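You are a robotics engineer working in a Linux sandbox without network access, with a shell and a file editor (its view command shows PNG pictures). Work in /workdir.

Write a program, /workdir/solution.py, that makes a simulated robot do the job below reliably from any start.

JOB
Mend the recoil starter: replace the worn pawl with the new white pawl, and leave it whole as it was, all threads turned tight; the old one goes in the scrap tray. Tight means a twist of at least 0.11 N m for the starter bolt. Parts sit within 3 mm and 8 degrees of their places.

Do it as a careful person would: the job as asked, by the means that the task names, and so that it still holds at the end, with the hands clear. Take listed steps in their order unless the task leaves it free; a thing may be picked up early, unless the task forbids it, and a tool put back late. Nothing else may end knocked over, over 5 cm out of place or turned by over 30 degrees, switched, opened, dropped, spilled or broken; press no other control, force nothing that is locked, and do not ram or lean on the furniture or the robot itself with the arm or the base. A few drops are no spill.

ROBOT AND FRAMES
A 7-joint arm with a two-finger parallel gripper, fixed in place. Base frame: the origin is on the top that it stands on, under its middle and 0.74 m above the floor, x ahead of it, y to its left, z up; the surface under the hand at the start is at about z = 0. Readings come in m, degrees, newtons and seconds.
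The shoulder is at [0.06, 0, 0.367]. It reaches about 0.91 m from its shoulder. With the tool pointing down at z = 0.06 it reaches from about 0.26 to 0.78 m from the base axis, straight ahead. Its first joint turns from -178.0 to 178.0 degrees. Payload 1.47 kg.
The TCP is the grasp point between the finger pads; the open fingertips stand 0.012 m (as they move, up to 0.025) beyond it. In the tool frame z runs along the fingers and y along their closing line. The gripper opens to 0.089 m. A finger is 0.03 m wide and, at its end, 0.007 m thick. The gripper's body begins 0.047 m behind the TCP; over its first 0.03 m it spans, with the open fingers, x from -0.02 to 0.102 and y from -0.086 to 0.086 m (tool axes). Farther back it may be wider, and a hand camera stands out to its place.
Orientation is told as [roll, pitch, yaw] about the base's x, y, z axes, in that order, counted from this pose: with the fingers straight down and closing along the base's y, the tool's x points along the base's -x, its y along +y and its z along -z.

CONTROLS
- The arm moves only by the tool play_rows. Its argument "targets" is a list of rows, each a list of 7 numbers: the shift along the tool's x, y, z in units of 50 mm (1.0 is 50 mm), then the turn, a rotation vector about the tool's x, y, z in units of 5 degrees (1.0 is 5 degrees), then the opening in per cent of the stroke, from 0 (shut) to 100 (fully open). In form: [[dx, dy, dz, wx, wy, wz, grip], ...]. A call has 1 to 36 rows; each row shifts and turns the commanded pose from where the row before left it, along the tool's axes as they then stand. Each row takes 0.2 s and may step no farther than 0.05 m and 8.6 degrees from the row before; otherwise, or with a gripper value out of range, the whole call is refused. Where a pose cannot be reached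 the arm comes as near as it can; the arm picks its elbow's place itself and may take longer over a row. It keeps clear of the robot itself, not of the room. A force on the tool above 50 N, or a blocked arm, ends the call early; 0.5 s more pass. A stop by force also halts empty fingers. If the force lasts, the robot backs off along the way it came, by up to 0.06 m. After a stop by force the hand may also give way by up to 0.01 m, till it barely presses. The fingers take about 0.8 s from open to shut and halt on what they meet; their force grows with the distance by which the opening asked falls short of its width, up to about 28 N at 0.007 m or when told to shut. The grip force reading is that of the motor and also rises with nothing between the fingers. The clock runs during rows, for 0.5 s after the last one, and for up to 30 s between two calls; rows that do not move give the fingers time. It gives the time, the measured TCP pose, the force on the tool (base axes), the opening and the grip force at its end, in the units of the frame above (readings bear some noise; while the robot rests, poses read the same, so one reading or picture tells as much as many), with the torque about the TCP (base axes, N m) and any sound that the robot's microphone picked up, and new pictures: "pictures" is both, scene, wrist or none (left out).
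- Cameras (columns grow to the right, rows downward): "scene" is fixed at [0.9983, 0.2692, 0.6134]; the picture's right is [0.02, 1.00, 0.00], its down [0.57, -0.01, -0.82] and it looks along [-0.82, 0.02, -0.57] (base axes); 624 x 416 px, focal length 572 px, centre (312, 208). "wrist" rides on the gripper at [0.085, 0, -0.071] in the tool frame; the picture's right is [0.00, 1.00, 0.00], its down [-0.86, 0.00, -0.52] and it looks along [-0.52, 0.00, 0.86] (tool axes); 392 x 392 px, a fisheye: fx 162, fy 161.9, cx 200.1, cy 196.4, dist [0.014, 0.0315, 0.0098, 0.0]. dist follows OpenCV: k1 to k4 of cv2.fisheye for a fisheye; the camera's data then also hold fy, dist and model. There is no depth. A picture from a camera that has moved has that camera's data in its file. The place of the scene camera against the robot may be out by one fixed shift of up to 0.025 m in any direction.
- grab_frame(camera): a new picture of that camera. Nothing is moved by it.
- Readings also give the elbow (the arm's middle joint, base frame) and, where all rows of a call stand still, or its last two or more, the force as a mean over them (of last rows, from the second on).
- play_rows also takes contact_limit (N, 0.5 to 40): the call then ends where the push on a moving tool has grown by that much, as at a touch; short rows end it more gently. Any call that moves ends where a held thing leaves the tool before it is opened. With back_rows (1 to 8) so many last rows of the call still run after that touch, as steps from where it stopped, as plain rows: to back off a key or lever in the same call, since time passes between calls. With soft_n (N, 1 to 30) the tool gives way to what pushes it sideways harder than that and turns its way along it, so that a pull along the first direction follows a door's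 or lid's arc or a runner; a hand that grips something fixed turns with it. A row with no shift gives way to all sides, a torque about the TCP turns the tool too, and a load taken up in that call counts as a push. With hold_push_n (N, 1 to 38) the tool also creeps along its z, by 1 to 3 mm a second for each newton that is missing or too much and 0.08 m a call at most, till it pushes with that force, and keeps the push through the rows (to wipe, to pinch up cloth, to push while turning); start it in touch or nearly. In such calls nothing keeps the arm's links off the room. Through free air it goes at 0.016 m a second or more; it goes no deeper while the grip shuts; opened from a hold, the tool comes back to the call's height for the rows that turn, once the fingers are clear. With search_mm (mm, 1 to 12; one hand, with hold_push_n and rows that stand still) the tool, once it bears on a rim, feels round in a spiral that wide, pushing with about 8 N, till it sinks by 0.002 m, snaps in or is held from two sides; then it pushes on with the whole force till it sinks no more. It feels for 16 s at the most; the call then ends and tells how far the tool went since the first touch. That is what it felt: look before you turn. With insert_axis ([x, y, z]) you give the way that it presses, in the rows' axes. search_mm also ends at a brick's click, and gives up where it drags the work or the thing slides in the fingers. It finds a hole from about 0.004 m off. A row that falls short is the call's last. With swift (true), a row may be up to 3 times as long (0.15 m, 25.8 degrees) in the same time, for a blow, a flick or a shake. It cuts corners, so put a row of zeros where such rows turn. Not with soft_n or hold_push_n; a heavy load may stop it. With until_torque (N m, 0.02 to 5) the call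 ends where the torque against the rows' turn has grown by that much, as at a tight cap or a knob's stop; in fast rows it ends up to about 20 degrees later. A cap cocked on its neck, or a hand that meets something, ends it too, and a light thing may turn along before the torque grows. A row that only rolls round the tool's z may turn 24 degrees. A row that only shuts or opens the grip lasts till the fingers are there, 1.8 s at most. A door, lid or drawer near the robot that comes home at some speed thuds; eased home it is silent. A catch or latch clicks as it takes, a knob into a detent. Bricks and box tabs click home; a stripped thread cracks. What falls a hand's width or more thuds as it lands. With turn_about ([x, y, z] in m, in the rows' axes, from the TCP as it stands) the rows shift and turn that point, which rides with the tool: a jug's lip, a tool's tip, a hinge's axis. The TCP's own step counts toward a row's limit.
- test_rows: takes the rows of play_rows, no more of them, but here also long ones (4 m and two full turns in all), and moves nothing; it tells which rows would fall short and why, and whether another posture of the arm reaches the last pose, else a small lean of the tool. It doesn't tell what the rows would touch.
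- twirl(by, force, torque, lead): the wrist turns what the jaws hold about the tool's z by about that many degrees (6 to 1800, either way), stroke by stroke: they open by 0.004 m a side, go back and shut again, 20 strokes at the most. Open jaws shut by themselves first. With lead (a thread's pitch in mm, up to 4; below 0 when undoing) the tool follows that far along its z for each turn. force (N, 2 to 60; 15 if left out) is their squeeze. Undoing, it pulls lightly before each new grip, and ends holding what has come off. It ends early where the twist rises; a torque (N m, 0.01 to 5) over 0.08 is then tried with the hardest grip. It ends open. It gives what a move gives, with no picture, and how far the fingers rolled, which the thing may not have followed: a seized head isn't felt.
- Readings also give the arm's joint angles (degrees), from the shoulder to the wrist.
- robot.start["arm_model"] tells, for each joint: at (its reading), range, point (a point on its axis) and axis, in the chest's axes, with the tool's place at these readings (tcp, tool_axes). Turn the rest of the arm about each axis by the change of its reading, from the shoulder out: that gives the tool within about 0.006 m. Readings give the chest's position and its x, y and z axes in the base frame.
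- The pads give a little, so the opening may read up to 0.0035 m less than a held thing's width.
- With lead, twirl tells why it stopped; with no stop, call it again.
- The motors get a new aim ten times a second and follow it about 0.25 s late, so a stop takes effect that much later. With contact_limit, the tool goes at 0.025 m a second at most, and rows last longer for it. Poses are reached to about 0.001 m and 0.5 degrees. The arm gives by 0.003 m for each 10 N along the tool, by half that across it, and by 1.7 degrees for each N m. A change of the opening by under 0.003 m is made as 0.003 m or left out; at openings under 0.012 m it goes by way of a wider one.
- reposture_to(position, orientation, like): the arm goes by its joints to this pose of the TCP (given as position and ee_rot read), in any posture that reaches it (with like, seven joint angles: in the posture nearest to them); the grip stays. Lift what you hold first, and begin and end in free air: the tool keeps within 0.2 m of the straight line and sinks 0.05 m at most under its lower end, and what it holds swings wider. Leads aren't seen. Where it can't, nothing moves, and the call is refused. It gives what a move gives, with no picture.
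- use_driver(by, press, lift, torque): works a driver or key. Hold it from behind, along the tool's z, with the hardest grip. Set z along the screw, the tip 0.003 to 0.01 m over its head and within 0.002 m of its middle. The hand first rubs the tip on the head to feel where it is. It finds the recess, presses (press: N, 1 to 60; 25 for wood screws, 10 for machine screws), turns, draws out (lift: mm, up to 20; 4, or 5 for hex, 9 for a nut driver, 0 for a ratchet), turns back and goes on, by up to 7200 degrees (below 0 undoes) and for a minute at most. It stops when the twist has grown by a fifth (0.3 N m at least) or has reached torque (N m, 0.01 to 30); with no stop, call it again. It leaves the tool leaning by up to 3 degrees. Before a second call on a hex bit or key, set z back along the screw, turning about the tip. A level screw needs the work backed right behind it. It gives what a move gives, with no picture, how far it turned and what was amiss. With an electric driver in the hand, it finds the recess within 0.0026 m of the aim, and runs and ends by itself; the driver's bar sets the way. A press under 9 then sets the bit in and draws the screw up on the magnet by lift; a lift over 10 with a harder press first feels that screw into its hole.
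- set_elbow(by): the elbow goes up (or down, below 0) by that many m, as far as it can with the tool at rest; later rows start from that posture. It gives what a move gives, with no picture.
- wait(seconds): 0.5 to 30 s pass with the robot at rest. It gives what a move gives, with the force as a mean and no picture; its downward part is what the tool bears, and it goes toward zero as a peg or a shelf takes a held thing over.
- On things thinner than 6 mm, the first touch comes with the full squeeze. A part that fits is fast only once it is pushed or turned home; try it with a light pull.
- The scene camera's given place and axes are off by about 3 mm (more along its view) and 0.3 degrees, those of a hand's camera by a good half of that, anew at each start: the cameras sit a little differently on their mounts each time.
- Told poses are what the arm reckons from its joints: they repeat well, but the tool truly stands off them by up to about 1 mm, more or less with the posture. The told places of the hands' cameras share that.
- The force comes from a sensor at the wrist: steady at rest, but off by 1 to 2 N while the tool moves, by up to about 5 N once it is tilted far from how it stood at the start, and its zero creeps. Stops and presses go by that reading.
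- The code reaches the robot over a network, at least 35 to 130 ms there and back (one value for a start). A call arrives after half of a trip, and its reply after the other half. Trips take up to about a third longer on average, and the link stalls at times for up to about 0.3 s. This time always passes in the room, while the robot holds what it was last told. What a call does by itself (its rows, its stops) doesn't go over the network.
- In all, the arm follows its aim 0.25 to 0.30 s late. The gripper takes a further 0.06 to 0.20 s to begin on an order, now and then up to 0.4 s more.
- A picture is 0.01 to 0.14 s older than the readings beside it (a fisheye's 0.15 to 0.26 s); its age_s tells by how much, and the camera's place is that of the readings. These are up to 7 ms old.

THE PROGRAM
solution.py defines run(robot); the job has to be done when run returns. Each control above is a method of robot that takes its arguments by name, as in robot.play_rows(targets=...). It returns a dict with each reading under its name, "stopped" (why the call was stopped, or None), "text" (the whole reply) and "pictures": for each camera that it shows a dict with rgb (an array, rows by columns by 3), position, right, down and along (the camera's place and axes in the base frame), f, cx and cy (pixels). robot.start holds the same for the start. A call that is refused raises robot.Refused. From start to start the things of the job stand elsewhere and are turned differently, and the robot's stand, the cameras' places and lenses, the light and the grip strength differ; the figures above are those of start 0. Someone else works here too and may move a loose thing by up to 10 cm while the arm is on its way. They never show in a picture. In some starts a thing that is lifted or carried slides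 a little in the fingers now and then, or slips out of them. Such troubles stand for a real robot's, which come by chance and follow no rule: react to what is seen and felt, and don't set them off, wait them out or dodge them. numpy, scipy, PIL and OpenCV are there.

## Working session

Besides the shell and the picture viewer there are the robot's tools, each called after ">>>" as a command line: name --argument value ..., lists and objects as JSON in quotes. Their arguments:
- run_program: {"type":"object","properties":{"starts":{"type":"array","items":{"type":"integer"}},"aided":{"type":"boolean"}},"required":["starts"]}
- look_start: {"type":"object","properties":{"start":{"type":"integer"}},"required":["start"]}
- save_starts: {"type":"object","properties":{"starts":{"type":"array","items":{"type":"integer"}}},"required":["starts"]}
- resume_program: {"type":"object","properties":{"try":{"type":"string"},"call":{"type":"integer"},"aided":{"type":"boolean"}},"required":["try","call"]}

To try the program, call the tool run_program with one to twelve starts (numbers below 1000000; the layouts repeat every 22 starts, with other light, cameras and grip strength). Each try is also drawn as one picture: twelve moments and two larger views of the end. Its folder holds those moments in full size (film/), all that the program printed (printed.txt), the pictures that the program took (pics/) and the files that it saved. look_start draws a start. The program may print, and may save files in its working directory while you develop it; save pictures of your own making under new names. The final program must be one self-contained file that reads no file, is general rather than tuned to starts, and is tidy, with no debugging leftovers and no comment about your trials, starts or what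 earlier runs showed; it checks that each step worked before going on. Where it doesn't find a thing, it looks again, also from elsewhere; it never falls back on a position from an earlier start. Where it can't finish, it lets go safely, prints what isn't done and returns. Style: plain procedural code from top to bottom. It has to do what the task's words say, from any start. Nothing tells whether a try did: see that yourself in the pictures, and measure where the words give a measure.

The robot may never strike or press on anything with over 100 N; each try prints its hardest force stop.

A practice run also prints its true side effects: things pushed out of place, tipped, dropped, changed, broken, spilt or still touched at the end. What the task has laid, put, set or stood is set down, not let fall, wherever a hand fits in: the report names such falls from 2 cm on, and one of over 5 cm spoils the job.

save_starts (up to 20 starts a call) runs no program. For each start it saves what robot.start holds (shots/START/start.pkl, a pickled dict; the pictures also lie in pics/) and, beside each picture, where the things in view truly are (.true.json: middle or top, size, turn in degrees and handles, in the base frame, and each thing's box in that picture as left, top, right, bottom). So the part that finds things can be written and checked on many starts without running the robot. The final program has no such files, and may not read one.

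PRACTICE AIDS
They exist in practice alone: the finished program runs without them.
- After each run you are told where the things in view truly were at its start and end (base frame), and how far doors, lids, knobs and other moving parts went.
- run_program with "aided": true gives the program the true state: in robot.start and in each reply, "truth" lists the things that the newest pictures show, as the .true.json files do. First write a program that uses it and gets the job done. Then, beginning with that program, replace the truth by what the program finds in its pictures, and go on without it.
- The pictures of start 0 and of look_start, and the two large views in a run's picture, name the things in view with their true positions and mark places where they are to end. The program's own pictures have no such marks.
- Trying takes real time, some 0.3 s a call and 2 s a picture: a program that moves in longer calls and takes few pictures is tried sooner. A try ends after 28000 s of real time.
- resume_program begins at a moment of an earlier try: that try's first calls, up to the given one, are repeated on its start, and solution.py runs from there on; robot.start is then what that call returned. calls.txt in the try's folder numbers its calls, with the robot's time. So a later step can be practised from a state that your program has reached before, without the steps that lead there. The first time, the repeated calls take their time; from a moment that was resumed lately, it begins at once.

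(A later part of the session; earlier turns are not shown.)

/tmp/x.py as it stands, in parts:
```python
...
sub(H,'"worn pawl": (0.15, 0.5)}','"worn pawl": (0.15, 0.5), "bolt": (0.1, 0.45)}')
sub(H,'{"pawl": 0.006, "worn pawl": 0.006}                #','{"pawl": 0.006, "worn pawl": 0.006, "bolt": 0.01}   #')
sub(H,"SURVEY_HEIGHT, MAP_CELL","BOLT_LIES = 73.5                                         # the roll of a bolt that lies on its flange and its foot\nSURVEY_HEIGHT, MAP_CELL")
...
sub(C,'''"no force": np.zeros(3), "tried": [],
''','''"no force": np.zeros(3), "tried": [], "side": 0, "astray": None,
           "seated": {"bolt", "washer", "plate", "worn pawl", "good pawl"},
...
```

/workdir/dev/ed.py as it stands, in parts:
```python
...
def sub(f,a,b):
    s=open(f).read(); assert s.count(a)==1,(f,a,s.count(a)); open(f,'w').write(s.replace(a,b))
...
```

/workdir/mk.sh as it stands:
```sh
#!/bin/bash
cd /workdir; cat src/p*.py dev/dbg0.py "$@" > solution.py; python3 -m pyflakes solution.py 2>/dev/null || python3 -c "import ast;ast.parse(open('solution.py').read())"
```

```bash
cd /workdir && python3 - <<'E'
L=open('/tmp/x.py').read().split('\n')
L[10]='''sub(H,'{"pawl": 0.006, "worn pawl": 0.006}              #','{"pawl": 0.006, "worn pawl": 0.006, "bolt": 0.01}   #')'''
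open('/tmp/x2.py','w').write('\n'.join(L[:1]+L[10:]))
E
python3 /tmp/x2.py && sed -i 's/ "astray": None,//' src/p1_core.py && ./mk.sh dev/e0.py && cd /tmp && python3 -c "exec(open('/workdir/solution.py').read())"; cd /workdir; cat src/p2_vision.py
```

```text
# ---------------------------------------------------------------- pictures

def remounted(picture, mount):
    """The picture with its camera shifted and turned by `mount` (camera axes)."""
    told = np.array([picture["right"], picture["down"], picture["along"]])
    return dict(picture, eye=picture["position"] + mount[:3] @ told,
                frame=Rotation.from_rotvec(mount[3:]).as_matrix() @ told)


def project(picture, points):
    q = (np.asarray(points) - picture["eye"]) @ picture["frame"].T
    if "dist" in picture:
        off = np.hypot(q[..., 0], q[..., 1]) + 1e-12
        angle = np.arctan2(off, q[..., 2])
        scale = angle * np.polyval(np.r_[picture["dist"][::-1], 1], angle ** 2) / off
    else:
        scale = 1 / np.maximum(q[..., 2], 1e-3)
    return np.stack([picture["cx"] + picture["f"] * scale * q[..., 0],
                     picture["cy"] + picture.get("fy", picture["f"]) * scale * q[..., 1]], -1) - 0.5


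def sample(picture, image, points):
    """Values of `image` where the points (rows by columns by 3) appear."""
    uv = np.clip(project(picture, points), -9, 9999).astype(np.float32)
    return cv2.remap(np.asarray(image, np.float32), uv[..., 0], uv[..., 1], cv2.INTER_LINEAR)


def clear_view(picture, place, axes, width):
    """Mask of a hand picture without the hand itself and the dark corners."""
    mask = np.zeros(picture["rgb"].shape[:2], np.uint8)
    cv2.circle(mask, (round(picture["cx"]), round(picture["cy"])), min(mask.shape) // 2 - 9, 1, -1)
    tip, half = tip_reach(width), width / 2
    blade = [(half - 0.002, tip + 0.002), (half + 0.010, tip + 0.002), (half + 0.018, tip - 0.017),
             (half + 0.018, tip - 0.05), (half - 0.002, tip - 0.05)]
    link = [(half - 0.002, tip - 0.03), (half + 0.022, tip - 0.03), (half + 0.075, -0.05), (half - 0.002, -0.07)]
    parts = [[(x, side * y, z) for y, z in outline for x in (-0.017, 0.017)]
             for outline in (blade, link) for side in (-1, 1)]
    parts += [[(0.022, y + dy, z) for dy in (0, 0.025) for z in (-0.039, -0.15)] for y in np.arange(-0.1, 0.09, 0.025)]
    for part in parts:
        corners = project(picture, place + np.array(part) @ axes.T)
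        cv2.fillConvexPoly(mask, cv2.convexHull(np.round(corners).astype(np.int32)), 0)
    return mask


def hand_picture(job):
    picture = remounted(job["robot"].grab_frame(camera="wrist")["pictures"]["wrist"], job["mount"])
    picture["clear"] = clear_view(picture, job["place"], job["axes"], job["width"])
    return picture


def scene_picture(job):
    picture = remounted(job["robot"].grab_frame(camera="scene")["pictures"]["scene"], np.zeros(6))
    picture["clear"] = np.ones(picture["rgb"].shape[:2], np.uint8)
    return picture


def level_grid(middle, half, cell):
    steps = np.arange(-round(half / cell), round(half / cell) + 1) * cell
    x, y = np.meshgrid(middle[0] + steps, middle[1] + steps)
    return np.stack([x, y, np.full_like(x, middle[2])], -1)


def from_above(picture, grid):
    """The picture laid onto a level grid, and where that is really seen."""
    return sample(picture, picture["rgb"], grid), sample(picture, picture["clear"], grid) > 0.99


def mosaic(pictures, grid):
    """Log colours on a level grid, as the median over the pictures, and where any of them sees."""
    views = [from_above(picture, grid) for picture in pictures]
    count = sum(seen.astype(int) for _, seen in views)
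    ranked = np.sort([np.where(seen[..., None], rgb, 255) for rgb, seen in views], 0)
    middle = np.take_along_axis(ranked, (count // 2)[None, ..., None], 0)[0]
    return np.log(middle + 8), count > 0


# ---------------------------------------------------------------- shapes

def disc(radius, *heights, at=(0, 0)):
    rim = radius * toward(np.arange(0.0, 360.0, 5 if radius > 0.02 else 15))
    return np.vstack([rim + at_height(at, z) for z in heights])


def slab(outline, *heights):
    return np.array([(x, y, z) for x, y in outline for z in heights])


def box(half_x, half_y, *heights):
    return slab([(half_x, half_y), (-half_x, half_y), (-half_x, -half_y), (half_x, -half_y)], *heights)


def shape_of(name):
    """The convex pieces and the holes that make up what is seen of a thing."""
    if name == "starter":
        lugs = [LUG_CIRCLE * toward(angle) for angle in LUG_ANGLES]
        ears = [np.vstack([disc(LUG_RADIUS, RIM_TOP, at=k * lug) for k in (0.8, 1)]) for lug in lugs]
        holes = [disc(RIM_INNER, RIM_TOP)] + [disc(LUG_HOLE, RIM_TOP, at=lug) for lug in lugs]
        return [disc(RIM_OUTER, RIM_TOP)] + ears, holes
    if "pawl" in name:
        faces = (-PAWL_THICK / 2, PAWL_THICK / 2)
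        body = [disc(PAWL_WIDTH / 2, *faces, at=PEG_END), slab(PAWL_CORNERS, *faces)]
        peg = [disc(PEG_RADIUS, 0, PEG_END[2] + 0.002, at=PEG_END), disc(0.002, PEG_END[2], at=PEG_END)]
        return [np.vstack(body), np.vstack(peg)], []
    return {"tray": ([np.vstack([disc(0.01, 0.004, 0.03, at=corner) for corner in box(0.06, 0.04, 0)])], []),
            "block": ([box(0.026, 0.032, BLOCK_TOP)], [disc(0.004, BLOCK_TOP, at=BLOCK_HOLE)]),
            "washer": ([disc(WASHER_WIDTH / 2, 0, WASHER_THICK)], []),
            "plate": ([disc(PLATE_RADIUS, 0.001, 0.003)], []),
            "bolt": ([disc(0.0077, 0, BOLT_HEAD), disc(0.0105, 0, 0.002), disc(BOLT_THICK / 2, 0, -BOLT_SHANK)], [])}[name]


def thing_axes(pose):
    return turn("ZY", [pose[3], -pose[4]])


def placed(pose, points):
    return pose[:3] + np.asarray(points) @ thing_axes(pose).T


def silhouette(picture, pieces, holes, pose):
    """Points on a shape's outline, in its own frame, and the pixel normals that lead off it."""
    rims = []
    for corners in pieces + holes:
        uv = np.float32(project(picture, placed(pose, corners)))
        order = cv2.convexHull(uv, returnPoints=False)[:, 0]
        order = np.r_[order, order[0]]
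        rims.append((corners[order], uv[order]))
    points, normals = [], []
    for index, (corners, uv) in enumerate(rims):
        sides = np.diff(uv, axis=0)
        run = np.r_[0, np.cumsum(np.linalg.norm(sides, axis=1))]
        at = np.arange(0.01, run[-1], max(1.2, run[-1] / 100))
        spots = np.stack([np.interp(at, run, column) for column in np.c_[corners, uv].T], -1)
        keep = np.ones(len(at), bool)
        for other in range(len(pieces)):
            if other != index < len(pieces):
                keep &= [cv2.pointPolygonTest(rims[other][1], tuple(spot[3:]), True) < -1 for spot in spots]
        outward = unit(sides[np.searchsorted(run, at) - 1])[:, ::-1] * [1, -1]
        points.append(spots[keep, :3])
        normals.append(outward[keep] * (1 if index < len(pieces) else -1))
    return np.vstack(points), np.vstack(normals)


def find_edges(picture, image, uv, normals, reach):
    """Where `image` falls most steeply along each normal: the pixels, and the fall (nan if hidden)."""
    steps = np.arange(-reach - 1, reach + 1.01, 0.25)
    line = (uv[:, None] + steps[:, None] * normals[:, None]).transpose(2, 0, 1)[::-1]
    values = ndimage.map_coordinates(image, line, order=1)
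    fall = -4 * ndimage.gaussian_filter1d(values, 3, axis=1, order=1, mode="nearest")
    best = np.argmax((fall * (1 - 0.5 * (steps / reach) ** 2))[:, 4:-4], 1) + 4
    rows = np.arange(len(best))
    for _ in range(2):
        best += np.sign(fall[rows, best + 1] - fall[rows, best - 1]).astype(int) * (
            fall[rows, best] < np.maximum(fall[rows, best + 1], fall[rows, best - 1]))
    a, b, c = (fall[rows, best + k] for k in (-1, 0, 1))
    pixels = uv + (steps[best] + 0.125 * np.clip((a - c) / (a - 2 * b + c - 1e-9), -1, 1))[:, None] * normals
    seen = ndimage.map_coordinates(picture["clear"], line, order=0)[:, [0, -1]].all(1)
    return pixels, np.where(seen, b * (b >= np.maximum(a, c)), np.nan)


def fit_shape(pictures, name, pose, free=(0, 1, 3), reaches=(5, 3, 2, 2)):
    """Fit the free parts of a thing's pose to the edges seen.  Gives the pose and the share that fits.

    Six more numbers after the pose stand for the hand camera's mounting.
    """
    def view(picture):
        return remounted(picture, pose[5:]) if len(pose) > 5 else picture

    def misfit(values):
        pose[free] = values
        parts = [np.sum((project(view(picture), placed(pose, points)) - pixels) * normals, 1)
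                 for picture, points, normals, pixels in edges]
        return np.concatenate(parts + [80 * pose[5:]])

    pose, free, shape = np.array(pose, float), list(free), shape_of(name)
    images = [picture["rgb"] @ np.float32(TINTS[name]) for picture in pictures]
    for reach in reaches:
        edges, in_view = [], 0
        for picture, image in zip(map(view, pictures), images):
            points, normals = silhouette(picture, *shape, pose)
            pixels, fall = find_edges(picture, image, project(picture, placed(pose, points)), normals, reach)
            found = fall > max(1.5, 0.2 * np.percentile(np.nan_to_num(fall), 80))
            edges.append((picture, points[found], normals[found], pixels[found]))
            in_view += np.where(np.isfinite(fall), 1, 0 if name in ("starter", "tray") else 0.5).sum()
        count = sum(len(edge[1]) for edge in edges)
        if count < 4 * len(free):
            return pose, 0.0
        result = least_squares(misfit, pose[free], loss="cauchy", f_scale=0.2 * reach, x_scale="jac", max_nfev=20)
        pose[free] = result.x
    glare = np.clip(np.median(result.fun[:count]), -0.7, 0.7)
    return pose, np.sum(np.exp(-((result.fun[:count] - glare) / 0.8) ** 2)) / in_view


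# ---------------------------------------------------------------- finding things

def marks(pictures, name, middle, half, z=0.0):
    """Places around `middle` where a patch of the thing's colour and size shows: (score, pose), best first."""
    pieces, holes = shape_of(name)
    size = abs(pieces[0][:, :2]).max()
    cell = 0.004 if size > 0.05 else 0.002
    grid = level_grid(at_height(middle, z + pieces[0][:, 2].max() * (name != "bolt")), half + size, cell)
    colours, seen = mosaic(pictures, grid)
    if not seen.any():
        return []
    image = colours @ TINTS[name]
    image, seen = np.float32(np.maximum(image, np.percentile(image[seen], 25)) * seen), np.float32(seen)
    local = level_grid(np.zeros(3), 1.3 * size + 5 * cell, cell)
    best, best_heading = np.full(image.shape, -9.0), np.zeros(image.shape)
    for heading in range(0, 1 if name in ("starter", "washer", "plate", "bolt") else 180, 15):
        body, hollow = np.zeros((2,) + local.shape[:2], np.uint8)
        for mask, parts in ((body, pieces[:1]), (hollow, holes[:1])):
            for part in parts:
                corners = (part @ turn("z", heading).T)[:, :2] / cell + len(local) // 2
                cv2.fillConvexPoly(mask, cv2.convexHull(np.round(corners).astype(np.int32)), 1)
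        inner = ndimage.binary_erosion(body > hollow)
        outer = ndimage.binary_dilation(body, iterations=4) & ~ndimage.binary_dilation(body)
        own = local @ turn("z", heading)
        quarters = [(sx * own[..., 0] >= 0) & (sy * own[..., 1] >= 0) for sx in (-1, 1) for sy in (-1, 1)]
        kernels = [np.float32(zone & quarter) for zone in (inner, outer) for quarter in quarters]
        means = np.array([cv2.filter2D(image, -1, kernel) / np.maximum(cv2.filter2D(seen, -1, kernel), 0.5)
                          for kernel in kernels])
        steps = np.sort(np.where(means[4:] * means[:4] == 0, 0, means[:4] - means[4:]), 0)
        score = steps[:2].mean(0) * (cv2.filter2D(seen, -1, np.float32(outer) / outer.sum()) > 0.7)
        best_heading[score > best] = heading
        best = np.maximum(best, score)
    peaks = np.argwhere((best == ndimage.maximum_filter(best, round(2 * size / cell))) & (best > 0.1))
    found = [(best[i, j], np.r_[grid[i, j, :2], z, best_heading[i, j], 0]) for i, j in peaks]
    return sorted(found, key=lambda mark: -mark[0])


def starter_turn(pictures, middle):
    """Direction of the pull handle: the lugs leave three choices, and the dark one is it."""
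    ring = at_height(middle, RIM_TOP) + np.multiply.outer([0.089, 0.093, 0.097], toward(np.arange(0.0, 360.0)))
    red = sum(((rgb[..., 0] > 2.2 * rgb[..., 1] + 5) & seen).mean(0)
              for rgb, seen in (from_above(picture, ring) for picture in pictures))
    lugs = ndimage.uniform_filter1d(red, 9, mode="wrap") - ndimage.uniform_filter1d(red, 25, mode="wrap")
    choices = np.argmax(lugs.reshape(3, 120).sum(0)) + np.array(LUG_ANGLES)
    probes = np.array([(x, y, 0.015) for x in (HANDLE_OUT, HANDLE_OUT + 0.026) for y in np.linspace(-0.03, 0.03, 13)])
    probes = np.array([at_height(middle, 0) + probes @ turn("z", choice).T for choice in choices])
    darkness = 0
    for picture in pictures:
        rgb, seen = from_above(picture, probes)
        darkness += np.sum(np.clip(np.log((rgb[:, 13:, 0] + 5) / (rgb[:, :13, 0] + 5)), -0.5, 0.5)
                           * seen[:, 13:] * seen[:, :13], 1)
    return float(choices[np.argmax(darkness)])


def bare_bench(pictures, grid, starter):
    """Which cells of the grid are bare wood: coloured like that by the starter, its grain alike in all pictures."""
    grains, count = [], 0
    for picture in pictures:
        rgb, seen = from_above(picture, grid)
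        light = cv2.GaussianBlur(np.log(rgb.sum(-1) + 20), (0, 0), 0.6)
        seen = ndimage.binary_erosion(seen, iterations=3)
        grains.append(seen * np.clip(light - cv2.medianBlur(light, 5), -0.02, 0.02))
        count = count + seen
    power = np.sum(np.square(grains), 0)
    alike = (ndimage.gaussian_filter(np.sum(grains, 0) ** 2 - power, 3)
             / (ndimage.gaussian_filter(power * (count - 1), 3) + 1e-9))
    colours = cv2.GaussianBlur(mosaic(pictures, grid)[0], (0, 0), 1.0)
    near = abs(np.linalg.norm(grid[..., :2] - starter[:2], axis=-1) - 0.14) < 0.04
    plain = (alike > 0.45 * np.percentile(alike[near], 70)) & (count > 1)
    plain &= np.hypot(*np.gradient(colours, axis=(0, 1))).max(-1) < 0.085
    near &= plain
    tone = colours @ np.array([[1, -1, 0], [0, 1, -1], [0.07, 0.07, 0.07]]).T
    plain &= np.linalg.norm(tone - np.median(tone[near], 0), axis=-1) < 0.2
    labels = ndimage.label(ndimage.binary_opening(plain, iterations=3))[0]
    return (np.bincount(labels[near], minlength=labels.max() + 1) > 0.1 * near.sum())[labels] & (labels > 0)


def rays(picture, pixels):
    flat = (pixels + 0.5 - [picture["cx"], picture["cy"]]) / [picture["f"], picture["fy"]]
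    angles = np.linspace(0, 1.4, 200)
    angle = np.interp(np.hypot(*flat.T), angles * np.polyval(np.r_[picture["dist"][::-1], 1], angles ** 2), angles)
    return np.c_[unit(flat) * np.sin(angle)[:, None], np.cos(angle)] @ picture["frame"]


def high_points(pictures):
    """Points above the bench, from corners followed through three neighbouring hand pictures."""
    greys = [cv2.cvtColor(picture["rgb"], cv2.COLOR_RGB2GRAY) for picture in pictures]
    greys = [cv2.addWeighted(grey, 1.5, cv2.GaussianBlur(grey, (0, 0), 12), -1.5, 128) for grey in greys]
    clear = cv2.erode(pictures[0]["clear"], np.ones((9, 9)))
    found = []
    for first, picture in enumerate(pictures):
        corners = cv2.goodFeaturesToTrack(greys[first], 900, 0.005, 4, mask=clear)[:, 0]
        sight = rays(picture, corners)
        for distance in (0.16, 0.22, 0.3, 0.5):
            lines, good = [], True
            for other, grey in zip(pictures, greys):
                guess = np.float32(project(other, picture["eye"] + distance * sight))
                pixels, ok, error = cv2.calcOpticalFlowPyrLK(greys[first], grey, corners, guess, winSize=(11, 11),
                                                             maxLevel=1, flags=cv2.OPTFLOW_USE_INITIAL_FLOW)
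                good &= (ok[:, 0] > 0) & (error[:, 0] < 14) & (ndimage.map_coordinates(clear, pixels.T[::-1], order=0) > 0)
                lines.append(rays(other, pixels))
            across = np.eye(3) - np.einsum("vni,vnj->vnij", lines, lines)
            eyes = np.array([other["eye"] for other in pictures])
            points = np.linalg.solve(across.sum(0) + 1e-9 * np.eye(3),
                                     np.einsum("vnij,vj->ni", across, eyes)[..., None])[..., 0]
            miss = np.linalg.norm(unit(points - eyes[:, None]) - lines, axis=-1).max(0)
            found.append(points[good & (miss < 0.003) & (points[:, 2] > 0.025)
                                & (np.linalg.norm(points - eyes[0], axis=1) < 0.7)])
    points = np.vstack(found)
    points = points[np.unique(np.round(points / 0.012), axis=0, return_index=True)[1]]
    return points[np.sum(np.linalg.norm(points[:, None] - points, axis=-1) < 0.035, 1) > 4]


def on_plane(points, lean):
    """The plane leaning back by `lean` that holds the most points: the way it leans, and which points."""
    backs = toward(np.arange(0.0, 360.0))
    if len(points) == 0:
        return backs[0], np.zeros(0, bool)
    depths = (backs * np.cos(np.radians(lean)) - UP * np.sin(np.radians(lean))) @ points.T
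    on = abs(depths[:, None] - depths[:, ::3, None]) < 0.007
    best = np.unravel_index(np.argmax(on.sum(-1)), on.shape[:2])
    return backs[best[0]], on[best]


def leaflet_face(points, starter):
    """Those of the high points that lie on the leaflet, not on the wall behind it, and the way it leans."""
    points = points[np.linalg.norm(points[:, :2] - starter[:2], axis=1) > RIM_OUTER]
    back, wall = on_plane(points, 0)
    if wall.sum() > 15 and points[wall, 2].std() > 0.025:
        points = points[abs((points - points[wall].mean(0)) @ back) > 0.015]
    back, face = on_plane(points, LEAFLET_LEAN)
    return points[face], back


def leaning_board(face, back, grid, bare):
    """The leaflet, filled in from the points on its face: its points, and the upright plane through its foot."""
    across, slope = np.cross(UP, back), UP + np.tan(np.radians(LEAFLET_LEAN)) * back
    foot = face.mean(0) - face[:, 2].mean() * slope
    steps = np.arange(-0.45, 0.451, 0.01)
    covered = ndimage.label(on_grid(grid, bare, foot + 0.015 * back + steps[:, None] * across) == 0)[0]
    steps = steps[covered == covered[len(steps) // 2]]
    board = [foot + step * across + z * slope for step in steps for z in np.arange(0, 0.28, 0.025)]
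    return np.array(board), np.r_[back, -back @ foot]


def on_grid(grid, values, places):
    cells = (np.atleast_2d(places)[..., :2] - grid[0, 0, :2]) / (grid[0, 1, 0] - grid[0, 0, 0])
    return ndimage.map_coordinates(np.float32(values), [cells[..., 1], cells[..., 0]], order=0)


def guesses(pictures, name, pose, fallen):
    """The poses that a mark may stand for.  A fallen part may lie in more ways."""
    if name == "starter":
        return [np.r_[pose[:3], starter_turn(pictures, pose), 0]]
    if "pawl" in name:
        turns = [(flip, roll) for flip in (0, 180) for roll in (0, 90, 180, 270)]
    elif name == "bolt":
        turns = [(heading, BOLT_LIES) for heading in range(0, 360, 30)] + [(0, 0), (0, 180)] * fallen
    elif name in SEATS:
        turns = [(0, 0)] + [(heading, 20) for heading in range(0, 360, 60)] * fallen
    else:
        turns = [(flip, 0) for flip in range(0, ALIKE[name], 90)]
    return [pose + [0, 0, 0, heading, roll] for heading, roll in turns]


def best_fit(pictures, name, found, fallen=False):
    """The pose that fits best among those that the marks stand for, and its share."""
    free = range(4 if "pawl" in name else 5) if fallen else FREE[name]
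    fits = [fit_shape(pictures, name, guess, free) for _, pose in found for guess in guesses(pictures, name, pose, fallen)]
    return max(fits, key=lambda fit: fit[1], default=(None, 0.0))
```

```bash
cd /workdir && sleep 3; cat src/p3_plan.py src/p4_hands.py
```

```text
# ---------------------------------------------------------------- keeping clear

def edge_points(corners, spacing):
    """Points along the top outline of a convex piece."""
    hull = cv2.convexHull(np.float32(corners[:, :2]))[:, 0]
    hull = np.vstack([hull, hull[:1]])
    run = np.r_[0, np.cumsum(np.linalg.norm(np.diff(hull, axis=0), axis=1))]
    at = np.linspace(0, run[-1], int(run[-1] / spacing) + 4)
    return np.c_[np.interp(at, run, hull[:, 0]), np.interp(at, run, hull[:, 1]), np.full(len(at), corners[:, 2].max())]


def seat(job, name):
    """The pose of a part in its place on the starter.  The worn pawl's side is 0 or 180 degrees from the handle."""
    starter = job["things"]["starter"]
    if name in SEATS:
        return raised(starter, SEATS[name])
    reel = starter + [0, 0, 0, job["side"] + 180 * (name == "good pawl"), 0]
    return np.r_[placed(reel, [PEG_OUT, -PEG_END[1], REEL_TOP + PAWL_THICK / 2]), reel[3:]]


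def obstacles(job, without=()):
    """Points on all that the hand must not touch."""
    extras = {"starter": [box(0.013, 0.042, 0.03) + [HANDLE_OUT, 0, 0], disc(0.06, 0.026), disc(0.04, REEL_TOP),
                          disc(0.0105, SEATS["plate"]), disc(0.007, POST_TOP)],
              "block": [box(0.013, 0.016, BLOCK_TOP)], "plate": [disc(HUB_WIDTH / 2, 0.013)]}
    points, things = [job["fixed"]], dict(job["things"])
    things.update({name: seat(job, name) for name in job["seated"] if "starter" in things})
    for name, pose in things.items():
        if name not in without:
            points += [edge_points(placed(pose, piece), 0.006) for piece in shape_of(name)[0] + extras.get(name, [])]
    return np.vstack(points)


def clearance(job, poses, width, without=()):
    """For each pose, how far the hand and its load are from anything else."""
    tip, half = tip_reach(width), width / 2
    boxes = [((-FINGER_HALF, 0, tip - 0.02), (FINGER_HALF, half + 0.008, tip)),
             ((-FINGER_HALF, 0, tip - 0.05), (FINGER_HALF, half + 0.018, tip - 0.016)),
             ((-0.02, 0, -0.05), (0.02, half + 0.042, tip - 0.04)),
             ((-0.025, 0, -0.1), (0.03, 0.086, -0.047)),
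             ((0, 0, -0.15), (0.105, 0.035, -0.047)),
             ((-0.045, 0, -0.3), (0.05, 0.06, -0.09))]
    if job["held"]:
        load = np.vstack(shape_of(job["held"][0])[0]) @ job["held"][2].T + job["held"][1]
        load[:, 1] = abs(load[:, 1])
        boxes.append((load.min(0) * [1, 0, 1], load.max(0)))
    low, high = np.array(boxes).transpose(1, 0, 2)
    points, gaps = obstacles(job, without), []
    for pose in np.atleast_2d(poses):
        own = (points - pose[:3]) @ hand_axes(*pose[3:])
        own[:, 1] = abs(own[:, 1])
        own = own[(abs(own[:, 0]) < 0.16) & (own[:, 1] < 0.14), None]
        outside = np.maximum(low - own, own - high)
        gap = np.linalg.norm(np.maximum(outside, 0), axis=-1) + np.minimum(outside.max(-1), 0)
        gap[:, 3:6] -= 0.008
        gaps.append(gap.min(initial=0.05))
    return np.array(gaps)


def easiest(job, plans, width, without=(), extra=0.0):
    """Index of the plan (one pose or several) that is best in reach and clearest."""
    plans = np.array(plans).reshape(len(plans), -1, 5)
    _, cost, wrists, _ = postures(job, plans.reshape(-1, 5))
    cost, wrists = cost.reshape(plans.shape[:2]).sum(1) + extra, wrists.reshape(len(plans), -1, 1, 3)
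    best, least = None, np.inf
    for index in np.argsort(cost):
        if cost[index] >= least:
            break
        gap = min(clearance(job, plans[index], np.broadcast_to(width, len(plans))[index], without).min(),
                  np.linalg.norm(wrists[index] - job["fixed"], axis=-1).min() - 0.08)
        total = cost[index] + 6 * max(1 - gap / 0.012, 0) ** 2 + 8000 * max(0.0015 - gap, 0)
        if total < least:
            best, least = index, total
    if best is None:
        raise Trouble("a place is out of reach")
    return best


def travel(job, pose):
    """Up, across at the lowest clear height, and down to the pose.  The hand goes across upright if it can."""
    start, ways = pose_now(job), []
    for z in np.arange(max(start[2], pose[2], 0.04), 0.37, 0.01):
        way = [np.r_[end[:2], z, end[3], lean] for end, lean in ((start, start[4]), (start, 0), (pose, 0), (pose, pose[4]))]
        upright = np.isfinite(postures(job, way[1:3])[1]) & (abs(wrap(pose[3] - start[3])) > 15)
        way = [station for station, kept in zip(way, (True, *upright, True)) if kept]
        path = [step for a, b in zip(way, way[1:]) for step in leg(a, b, 0.02, 8)]
        ways.append((clearance(job, path, job["width"]).min(), way))
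        if ways[-1][0] > 0.01:
            break
    way = [start] + max(ways, key=lambda way: way[0])[1]
    way.append(np.r_[pose[:2], np.clip(OVER_ALL, pose[2], way[-1][2]), pose[3:]])
    corners = [b for a, b in zip(way, way[1:]) if abs(b - a).max() > 0.001 for _ in range(2)]
    stopped = go(job, *corners, way[-1], rest=1)
    if not stopped and way[-1][2] > pose[2]:
        stopped = go(job, pose, step=0.005, contact_limit=8)
    if stopped:
        raise Trouble("the arm was stopped on its way: " + stopped)
    raise_elbow(job)
    job["no force"] = job["no force"] + job["force"]
    if np.linalg.norm(job["place"] - pose[:3]) > 0.004:
        raise Trouble("a place is out of reach")


def free_places(job, radius, spacing):
    """Places on the bare bench with that much room around them."""
    room = ndimage.distance_transform_edt(job["bare"]) * MAP_CELL
    stride = round(spacing / MAP_CELL)
    places = job["grid"][::stride, ::stride][room[::stride, ::stride] > radius]
    gaps = np.linalg.norm(places[:, None, :2] - obstacles(job)[:, :2], axis=-1).min(1)
    return places[gaps > radius]


def edge_risk(job, places):
    """How much less a place is liked because a part dropped there might go over the edge of the bench."""
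    return 50 * np.maximum(0.13 - on_grid(job["grid"], job["inland"], places), 0)


def stances(place, leans=(0,)):
    """Headings all round, with leans, for working at a place."""
    return [(bearing(place) + heading, lean) for lean in leans for heading in range(-150, 151, 15)]


# ---------------------------------------------------------------- looking

def look_down_on(job, place, heading=None, height=0.17):
    """A hand picture with the camera straight above a place."""
    heading = pose_now(job)[3] - bearing(job["aim"]) + bearing(place) if heading is None else heading
    poses = np.array([pose_for(at_height(place, height + more), CAMERA, *stance)
                      for more in (0, 0.04, 0.1) for stance in stances(place, (0, -15, -30, 15))])
    extra = abs(wrap(poses[:, 3] - heading)) / 120 + abs(poses[:, 4]) / 25 + 20 * poses[:, 2]
    travel(job, poses[easiest(job, poses, job["width"], extra=extra)])
    return hand_picture(job)


def on_bench(job, name, found):
    """The marks that lie on the bench and not within another thing."""
    def possible(pose):
        around = pose[:3] + disc(abs(shape_of(name)[0][0][:, :2]).max() + 0.03, 0)
        taken = any(cv2.pointPolygonTest(cv2.convexHull(np.float32(placed(place, shape_of(other)[0][0])[:, :2])),
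                                         tuple(pose[:2]), True) > -0.002
                    for other, place in job["things"].items() if other in ("starter", "tray", "block") and other != name)
        bench = on_grid(job["grid"], job["bench"], np.vstack([pose[:3], around]))
        return bench[0] and bench.mean() > 0.3 and not taken
    return [mark for mark in found if possible(mark[1])]


def recognise(job, name, pictures, middle, half):
    """The pose of a thing on the bench near `middle`, or None."""
    found = on_bench(job, name, marks(pictures, name, middle, half, LYING.get(name, 0)))
    pose, share = best_fit(pictures, name, [mark for mark in found[:4] if mark[0] > SURE[name][0]])
    return pose if share > SURE[name][1] else None


def look_for(job, name, lead, heading):
    """Look down on the place of a lead, then on the thing itself if it lies off to one side.  Gives its pose or None."""
    pose = None
    for _ in range(3):
        picture = look_down_on(job, lead, heading, {"starter": 0.21, "tray": 0.24}.get(name, 0.17))
        pose = recognise(job, name, [picture], lead, 0.14)
        if pose is None:
            break
        job["things"][name] = pose
        if np.linalg.norm(pose[:2] - lead[:2]) < 0.02:
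            break
        lead = pose
    return pose


def find(job, name, heading=None):
    """Look at a thing from above: where it last was, else wherever something like it shows."""
    leads = [job["things"][name]] if name in job["things"] else []
    for aside in (0, 60, -60, None):
        for index, lead in enumerate(leads):
            if all(np.linalg.norm(lead[:2] - other[:2]) > 0.04 for other in leads[:index]) and in_reach(lead):
                pose = look_for(job, name, lead, heading)
                if pose is not None:
                    return pose
        if aside is None:
            raise Trouble(f"the {name} is not to be seen")
        views = job["survey"]
        if leads or aside:
            views = [high_pictures(job, facing)[0] for facing in aside + wound(job) * np.array([45, -45])]
            heading = bearing(job["middle"]) - 1.5 * aside
        found = [on_bench(job, name, marks(pictures, name, job["middle"], 0.55, LYING.get(name, 0)))[:2]
                 for pictures in (views, [scene_picture(job)])]
        leads = [pose for _, pose in sorted(found[0] + found[1], key=lambda mark: -mark[0])]


def hover(job, name, pose_by):
    """Go to a pose that hangs on where a thing is, and look again from there.  Gives the thing's pose."""
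    for _ in range(4):
        old = job["things"][name]
        travel(job, pose_by())
        picture = hand_picture(job)
        guess = np.r_[old[:3], starter_turn([picture], old), 0] if name == "starter" else old
        pose, share = fit_shape([picture], name, guess, FREE[name] + (2,) * (name == "starter"))
        seen = share > SURE[name][1]
        pose = pose if seen else find(job, name)
        pose[3] = old[3] + wrap(pose[3] - old[3], 180 if name == "block" and job["bolt stands"] else ALIKE[name])
        job["things"][name] = pose
        if seen and np.linalg.norm(pose[:2] - old[:2]) < 0.004:
            return pose
    raise Trouble(f"the {name} is not where it seems to be")


def locate(job, name):
    """Find a part that got away, at any height: near where it was, on the starter, in the tray, or on the bench."""
    things = job["things"]
    for spot in (things.pop(name, things["starter"]), things["starter"], things["tray"]):
        for _ in range(2):
            pictures = [look_down_on(job, spot[:3] + 0.045 * toward(angle), height=0.2) for angle in (0, 120, 240)]
            pose, share = spot_fallen(job, name, pictures, spot)
            if share < SURE[name][1] - 0.1:
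                break
            if np.linalg.norm(pose[:2] - spot[:2]) < 0.045:
                return pose
            spot = pose
    return find(job, name)


def spot_fallen(job, name, pictures, middle):
    """The likeliest pose of a fallen part near `middle`, and its share."""
    found = [mark for z in np.arange(0, 0.07, 0.015) for mark in marks(pictures, name, middle, 0.13, z + LYING.get(name, 0))
             if on_grid(job["grid"], job["bench"], mark[1])[0]
             and (name != "pawl" or np.linalg.norm(mark[1][:2] - seat(job, "good pawl")[:2]) > 0.012)]
    return best_fit(pictures, name, sorted(found, key=lambda mark: -mark[0])[:6], fallen=True)


def in_reach(place):
    return 0.1 < np.linalg.norm(place[:2] - SHOULDER[:2]) < 0.87


def high_pictures(job, facing, shifts=((0, 0),)):
    """Hand pictures from high above the work."""
    middle = job["middle"]
    place = SHOULDER + toward(bearing(middle)) * np.clip(np.linalg.norm(middle[:2] - SHOULDER[:2]), 0.35, 0.55)
    pictures = []
    for shift in shifts:
        travel(job, np.r_[place[:2] + shift, SURVEY_HEIGHT, bearing(middle) + facing, 0])
        pictures.append(hand_picture(job))
    return pictures


def wound(job):
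    """To which side the wrist is wound: 1 or -1."""
    return 1 if wrap(pose_now(job)[3] - bearing(job["aim"])) > 0 else -1


def first_look(job):
    """The rough middle of the work: between the starter and the tray."""
    go(job, np.r_[job["aim"][:2], max(job["aim"][2], SURVEY_HEIGHT), pose_now(job)[3], 0], rest=2)
    raise_elbow(job)
    for facing in (90, 0, -90, None):
        pictures = [scene_picture(job), hand_picture(job)]
        best = [max([mark for picture in pictures for mark in marks([picture], name, SHOULDER, 0.75)],
                    key=lambda mark: mark[0], default=(0, None)) for name in ("starter", "tray")]
        if best[0][0] > SURE["starter"][0]:
            near = best[1][0] > SURE["tray"][0] and np.linalg.norm(best[1][1][:2] - best[0][1][:2]) < 0.55
            return (best[0][1] + best[int(near)][1])[:3] / 2
        if facing is not None:
            travel(job, np.r_[job["aim"], bearing(job["aim"]) + facing, 0])
    raise Trouble("the starter is not to be seen")


def learn_mount(job):
    """Learn how the hand camera truly sits, from four views of the starter that have to agree."""
    for _ in range(3):
        starter, views = job["things"]["starter"], []
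        place = SHOULDER + toward(bearing(starter)) * max(np.linalg.norm(starter[:2] - SHOULDER[:2]), 0.24)
        side = wound(job)
        for facing, z in ((120, 0.15), (40, 0.1), (-40, 0.15), (-120, 0.1)):
            travel(job, np.r_[place[:2], z, bearing(starter) + side * facing, 0])
            views.append(hand_picture(job))
        starter = best_fit(views[-2:], "starter", marks(views[-2:], "starter", starter, 0.14)[:1])[0]
        if starter is None:
            break
        job["things"]["starter"] = starter
        starter, share = fit_shape(views, "starter", np.r_[starter, np.zeros(6)], (0, 1, 3, *range(5, 11)))
        if share > 0.7:
            job["things"]["starter"], job["mount"] = starter[:5], starter[5:]
            return
    raise Trouble("the views of the starter do not agree")


def survey(job):
    """Find the things, the free bench and the leaflet."""
    job["middle"] = first_look(job)
    pictures, high, side = [], np.zeros((0, 3)), wound(job)
    for facing in (45, -45, -120, 120, 0):
        pictures += high_pictures(job, side * facing, ((0, 0), (0.05, 0), (0, 0.05)))
        high = np.vstack([high, high_points(pictures[-3:])])
        starter, share = best_fit(pictures[-1:], "starter", marks(pictures[-3:], "starter", job["middle"], 0.4)[:1])
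        face, back = leaflet_face(high, starter) if share > 0.3 else ([], None)
        if facing != 45 and len(face) > 40:
            break
    if len(face) < 12:
        raise Trouble("the starter and its leaflet are not to be seen")
    job["grid"] = level_grid(at_height(job["middle"], 0), 0.65, MAP_CELL)
    job["bare"] = bare_bench(pictures, job["grid"], starter)
    board, job["leaflet"] = leaning_board(face, back, job["grid"], job["bare"])
    job["fixed"] = np.vstack([job["fixed"], board])
    top = cv2.fillConvexPoly(np.uint8(job["bare"]), cv2.convexHull(np.int32(np.argwhere(job["bare"].T))), 1) > 0
    in_front = job["grid"] @ job["leaflet"][:3] + job["leaflet"][3] < 0
    job["bench"] = (top | ~mosaic(pictures, job["grid"])[1]) & in_front | ndimage.binary_fill_holes(job["bare"])
    job["inland"] = ndimage.distance_transform_edt(top) * MAP_CELL
    job["things"]["starter"] = starter
    learn_mount(job)
    job["survey"] = [remounted(picture, job["mount"]) for picture in pictures]
    for name in ("tray", "block"):
        pose = recognise(job, name, job["survey"], job["middle"], 0.55)
        job["things"][name] = find(job, name) if pose is None else pose


# ---------------------------------------------------------------- taking and putting

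def low_grip(place, heading, lean, width):
    """The pose that shuts the fingers on something at `place`, their lowest corner at its height."""
    side = -1 if lean >= 0 else 1
    ahead = -side * np.interp(abs(lean), [0, 20, 45, 65], [-FINGER_HALF, -0.006, 0, 0.0035])
    return pose_for(place + ahead * toward(heading), [side * FINGER_HALF, 0, tip_reach(width)], heading, lean)


def lowest_tip(place, axes, width):
    """Height of the lowest corner of the fingers."""
    return place[2] + tip_reach(width) * axes[2, 2] - FINGER_HALF * abs(axes[2, 0])


def top_grip(name, pose, heading, lean=0.0):
    """The pose of the hand that holds the bolt, the washer or the plate along its axis."""
    width, tips = GRIPS[name]
    return pose_for(pose[:3], [0, 0, tips + tip_reach(width)], heading, lean)


def come_down(job, name, grip):
    """Bring the open fingers down on both sides of a thing."""
    if np.linalg.norm(grip[:2] - job["aim"][:2]) > 0.001:
        go(job, np.r_[grip[:2], job["aim"][2], grip[3:]])
    if go(job, grip, step=0.004, contact_limit=4) and job["place"][2] > grip[2] + 0.002:
        raise Trouble(f"the fingers do not come down beside the {name}")


def shut_on(job, name, pose, width):
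    """Shut the fingers, check that the thing is between them, and note how it sits in the hand."""
    set_opening(job, 0)
    if abs(job["width"] - width) > 0.0028:
        raise Trouble(f"the {name} is not in the fingers")
    point = (pose[:3] - job["place"]) @ job["axes"]
    point[1] *= abs(point[1]) > 0.003
    job["things"].pop(name, None)
    job["seated"].discard(name)
    job["held"] = [name, point, job["axes"].T @ thing_axes(pose)]


def take(job, name, pose, grip, width):
    """From just above: come down, shut and lift.  For a grip at the very bench, touch that first and ease off."""
    axes = hand_axes(*grip[3:])
    if lowest_tip(grip, axes, width) > 0.002:
        come_down(job, name, grip)
    else:
        met = go(job, raised(grip, -0.005), step=0.004, contact_limit=3)
        bench = lowest_tip(job["place"], job["axes"], job["width"])
        if not met or bench > 0.003:
            raise Trouble(f"the fingers do not come down beside the {name}")
        pose = raised(pose, bench)
        go(job, raised(pose_now(job), 0.001 + (tip_reach(job["width"]) - tip_reach(width)) * axes[2, 2]))
    shut_on(job, name, pose, width)
    lift(job, 0.015)


def fetch(job, name, grip, width):
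    """Go and take a loose thing."""
    set_opening(job, width + 0.012)
    travel(job, raised(grip, 0.035))
    take(job, name, job["things"][name], grip, width)


def lift(job, height):
    if go(job, raised(pose_now(job), height), step=0.005, contact_limit=5):
        raise Trouble(f"the {job['held'][0]} does not come away")


def carrying(job, place, heading, lean=0.0):
    """The pose that brings the held thing's origin to a place."""
    return pose_for(place[:3], job["held"][1], heading, lean)


def held_pose(job):
    _, point, axes = job["held"]
    axes = job["axes"] @ axes
    return np.r_[job["place"] + job["axes"] @ point, np.degrees(np.arctan2(-axes[0, 1], axes[1, 1])),
                 np.degrees(np.arctan2(axes[2, 0], axes[2, 2]))]


def let_go(job, rise=0.025, spare=0.012):
    """Open a little and rise."""
    job["things"][job["held"][0]], job["held"] = held_pose(job), None
    set_opening(job, job["width"] + spare)
    go(job, raised(pose_now(job), rise), step=0.01)


def set_down(job, pose):
    """Lower the held thing till it touches, about at that pose of the hand, and let it go."""
    travel(job, raised(pose, 0.02))
    if not feel_down(job, 0.04, step=0.003):
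        raise Trouble(f"nothing bears the {job['held'][0]}")
    let_go(job)


def park(job):
    """Set the held thing down on free bench near the starter."""
    name, starter, pose = job["held"][0], job["things"]["starter"], held_pose(job)
    radius = max(abs(np.vstack(shape_of(name)[0])).max(), 0.02)
    lean = pose_now(job)[4] - (pose[4] if name in ("washer", "plate") else 0)
    places = [place for place in free_places(job, radius + 0.016, 0.016)
              if np.linalg.norm(place - job["station"][0]) > radius + 0.07]
    poses = np.array([carrying(job, at_height(place, LYING.get(name, 0)), bearing(place) + facing, lean)
                      for place in places for facing in (0, -90, 90)])
    if not places:
        raise Trouble(f"there is no room for the {name}")
    extra = 5 * np.linalg.norm(poses[:, :2] - starter[:2], axis=1) + 0.3 * edge_risk(job, poses)
    set_down(job, poses[easiest(job, poses, job["width"] + 0.03, extra=extra)])
    job["things"][name][2] = LYING.get(name, 0)


def fit_in(job, mouth, depth):
    """Lower the held thing by `depth` from the pose `mouth` into its place; peck round about while it stands on the rim."""
    for count in range(36):
        offset = 0.00036 * np.sqrt(count) * toward(180 + 137.5 * count) * [1 + count / 36, 1, 0]
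        above = raised(mouth, 0.004) + np.r_[turn("z", mouth[3]) @ offset, 0, 0]
        if count:
            above[2] = max(above[2], job["place"][2] + 0.002)
            go(job, np.r_[job["aim"][:2], above[2:]], above, step=0.005, rest=1)
        else:
            go(job, np.r_[above[:2], job["aim"][2], above[3:]], above, step=0.005, contact_limit=4)
        feel_down(job, job["aim"][2] - mouth[2] + depth + 0.003, step=0.0015)
        if job["place"][2] < mouth[2] - 0.6 * depth:
            return
    raise Trouble(f"the {job['held'][0]} does not go into its place")


# ---------------------------------------------------------------- parts that lie about

def pawl_grips(pawl):
    """Ways to take a lying pawl from above: (pose of the hand, width, how much less it is liked)."""
    peg_up, foot = pawl[4] == 180, pawl[:3] - LYING["pawl"] * UP
    holds = [(foot, (0, 180), PAWL_LENGTH, 2.0),
             (foot + (-0.004 if peg_up else 0.009) * toward(pawl[3] + 90), (90, 270), PAWL_WIDTH, 0.0)]
    if peg_up:
        holds.append((placed(pawl, PEG_END * [1, 1, 0.5]), range(0, 360, 30), 2 * PEG_RADIUS, 1.5))
    ways = [(lean, 0) for lean in (0, -15, 15, -28, 28, 40)] + [(0, shift) for shift in (-0.012, -0.006, 0.006, 0.012)]
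    return [(low_grip(place + shift * toward(pawl[3] + facing), pawl[3] + facing, lean, width), width,
             dislike + abs(lean) / 30 + 100 * abs(shift))
            for place, facings, width, dislike in holds for facing in facings
            for lean, shift in (ways if peg_up or width == PAWL_LENGTH else ways[:1])]


def loose_grips(name, pose):
    """Ways to take a loose part from above: (pose of the hand, width, how much less it is liked)."""
    if "pawl" in name:
        return pawl_grips(pose)
    if name == "bolt" and abs(wrap(pose[4])) > 40:
        shank = pose[:3] - LYING[name] * UP + (FINGER_HALF + 0.003) * toward(pose[3])
        return [(low_grip(shank, pose[3] + facing, 0, BOLT_THICK), BOLT_THICK, 0.0) for facing in (0, 180)]
    ways = [(pose[3] + facing, share * pose[4] * np.cos(np.radians(facing)),
             abs(pose[4]) * (abs(np.sin(np.radians(facing))) / 2 + (1 - share) / 5))
            for facing in range(0, 360, 15) for share in (1, 0.5)]
    return [(top_grip(name, pose, heading, lean), GRIPS[name][0], dislike) for heading, lean, dislike in ways]


def pick_up(job, name):
    """Take a loose part with the clearest grip; one that was tried before is liked less."""
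    poses, widths, extra = (np.array(column) for column in zip(*loose_grips(name, job["things"][name])))
    for tried in job["tried"]:
        extra += 8 * (np.linalg.norm((poses - tried)[:, :3], axis=1) < 0.005) * (abs(wrap(poses[:, 3] - tried[3], 180)) < 20)
    best = easiest(job, raised(poses, 0.003), widths + 0.012, (name,), extra)
    job["tried"].append(poses[best])
    fetch(job, name, poses[best], widths[best])


def choose_station(job, name):
    """A free place for a lying part, and a heading along which the hand can lie low behind it."""
    things, plane = job["things"], job["leaflet"]
    bolt = disc(0.0105, 0.04, at=placed(things["block"], BLOCK_HOLE))
    planned = dict(job, fixed=np.vstack([job["fixed"], bolt]), things={key: things[key] for key in things if key != name})
    options = [(place, bearing(place) + side * facing, edge_risk(job, place)[0])
               for place in free_places(planned, 0.04, 0.024) for side in (-1, 1) for facing in range(45, 136, 15)]
    options = [(place, heading, dislike + 2 * np.linalg.norm(place[:2] - things["starter"][:2])
                - 3 * at_station(things[name], place, heading)) for place, heading, dislike in options
               if 0.28 < np.linalg.norm(place[:2] - SHOULDER[:2]) < 0.66
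               and (place - 0.35 * toward(heading)) @ plane[:3] + plane[3] < -0.05]
    if not options:
        raise Trouble(f"there is no room to turn the {name} over")
    plans = [[low_grip(place + shift * toward(heading), heading, lean, PAWL_LENGTH)
              for shift, lean in ((-0.012, LOW_LEAN), (0.012, 0))] for place, heading, _ in options]
    job["station"] = options[easiest(planned, plans, PAWL_LENGTH + 0.04, extra=[option[2] for option in options])][:2]


def at_station(pose, place, heading):
    return np.linalg.norm(pose[:2] - place[:2]) < 0.018 and abs(wrap(pose[3] - heading)) < 12


def flat_grip(name, pose):
    """The grip with the hand lying low: the bolt by its head, a pawl by its middle to roll it or by its top to fit it."""
    behind = 0.0095 if name == "bolt" else PAWL_THICK / 2 * (pose[4] == 90)
    width = BOLT_FLATS if name == "bolt" else PAWL_LENGTH
    return low_grip(at_height(pose, 0) - behind * toward(pose[3]), pose[3], LOW_LEAN, width), width


def lay_ready(job, name):
    """Get the new pawl or a fallen bolt to lie where the hand can take it with the peg or the shank pointing ahead."""
    for count in range(9):
        pose = find(job, name, job["things"][name][3] if name in job["things"] else None)
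        if count == 0:
            choose_station(job, name)
        place, heading = job["station"]
        if not at_station(pose, place, heading):
            pick_up(job, name)
            turns, (start, lean) = np.array([0, -60, 60, -120, 120]), pose_now(job)[3:]
            poses = [carrying(job, at_height(place, pose[2]), start + heading - pose[3] + off, lean) for off in turns]
            set_down(job, poses[easiest(job, poses, job["width"] + 0.012, extra=abs(turns) / 6)])
        elif name == "pawl" and pose[4] != 90:
            fetch(job, name, *flat_grip(name, pose))
            set_down(job, carrying(job, at_height(place, 0.008), heading))
        else:
            return
    raise Trouble(f"the {name} does not come to lie right")


def in_seat(job, name, pose):
    """Whether a part sits in its place; a pawl may yet be swung about its peg."""
    point = PEG_END if "pawl" in name else np.zeros(3)
    off = placed(pose, point) - placed(seat(job, name), point)
    play_room = THREAD + 0.004 if name == "bolt" else 0.003
    return np.hypot(*off[:2]) < 0.0028 and -0.004 < off[2] < play_room and abs(wrap(pose[4])) < 6


def in_tray(job, pose):
    tray = job["things"]["tray"]
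    return np.all(abs((pose[:3] - tray[:3]) @ thing_axes(tray)) < [0.065, 0.045, 0.022])
```

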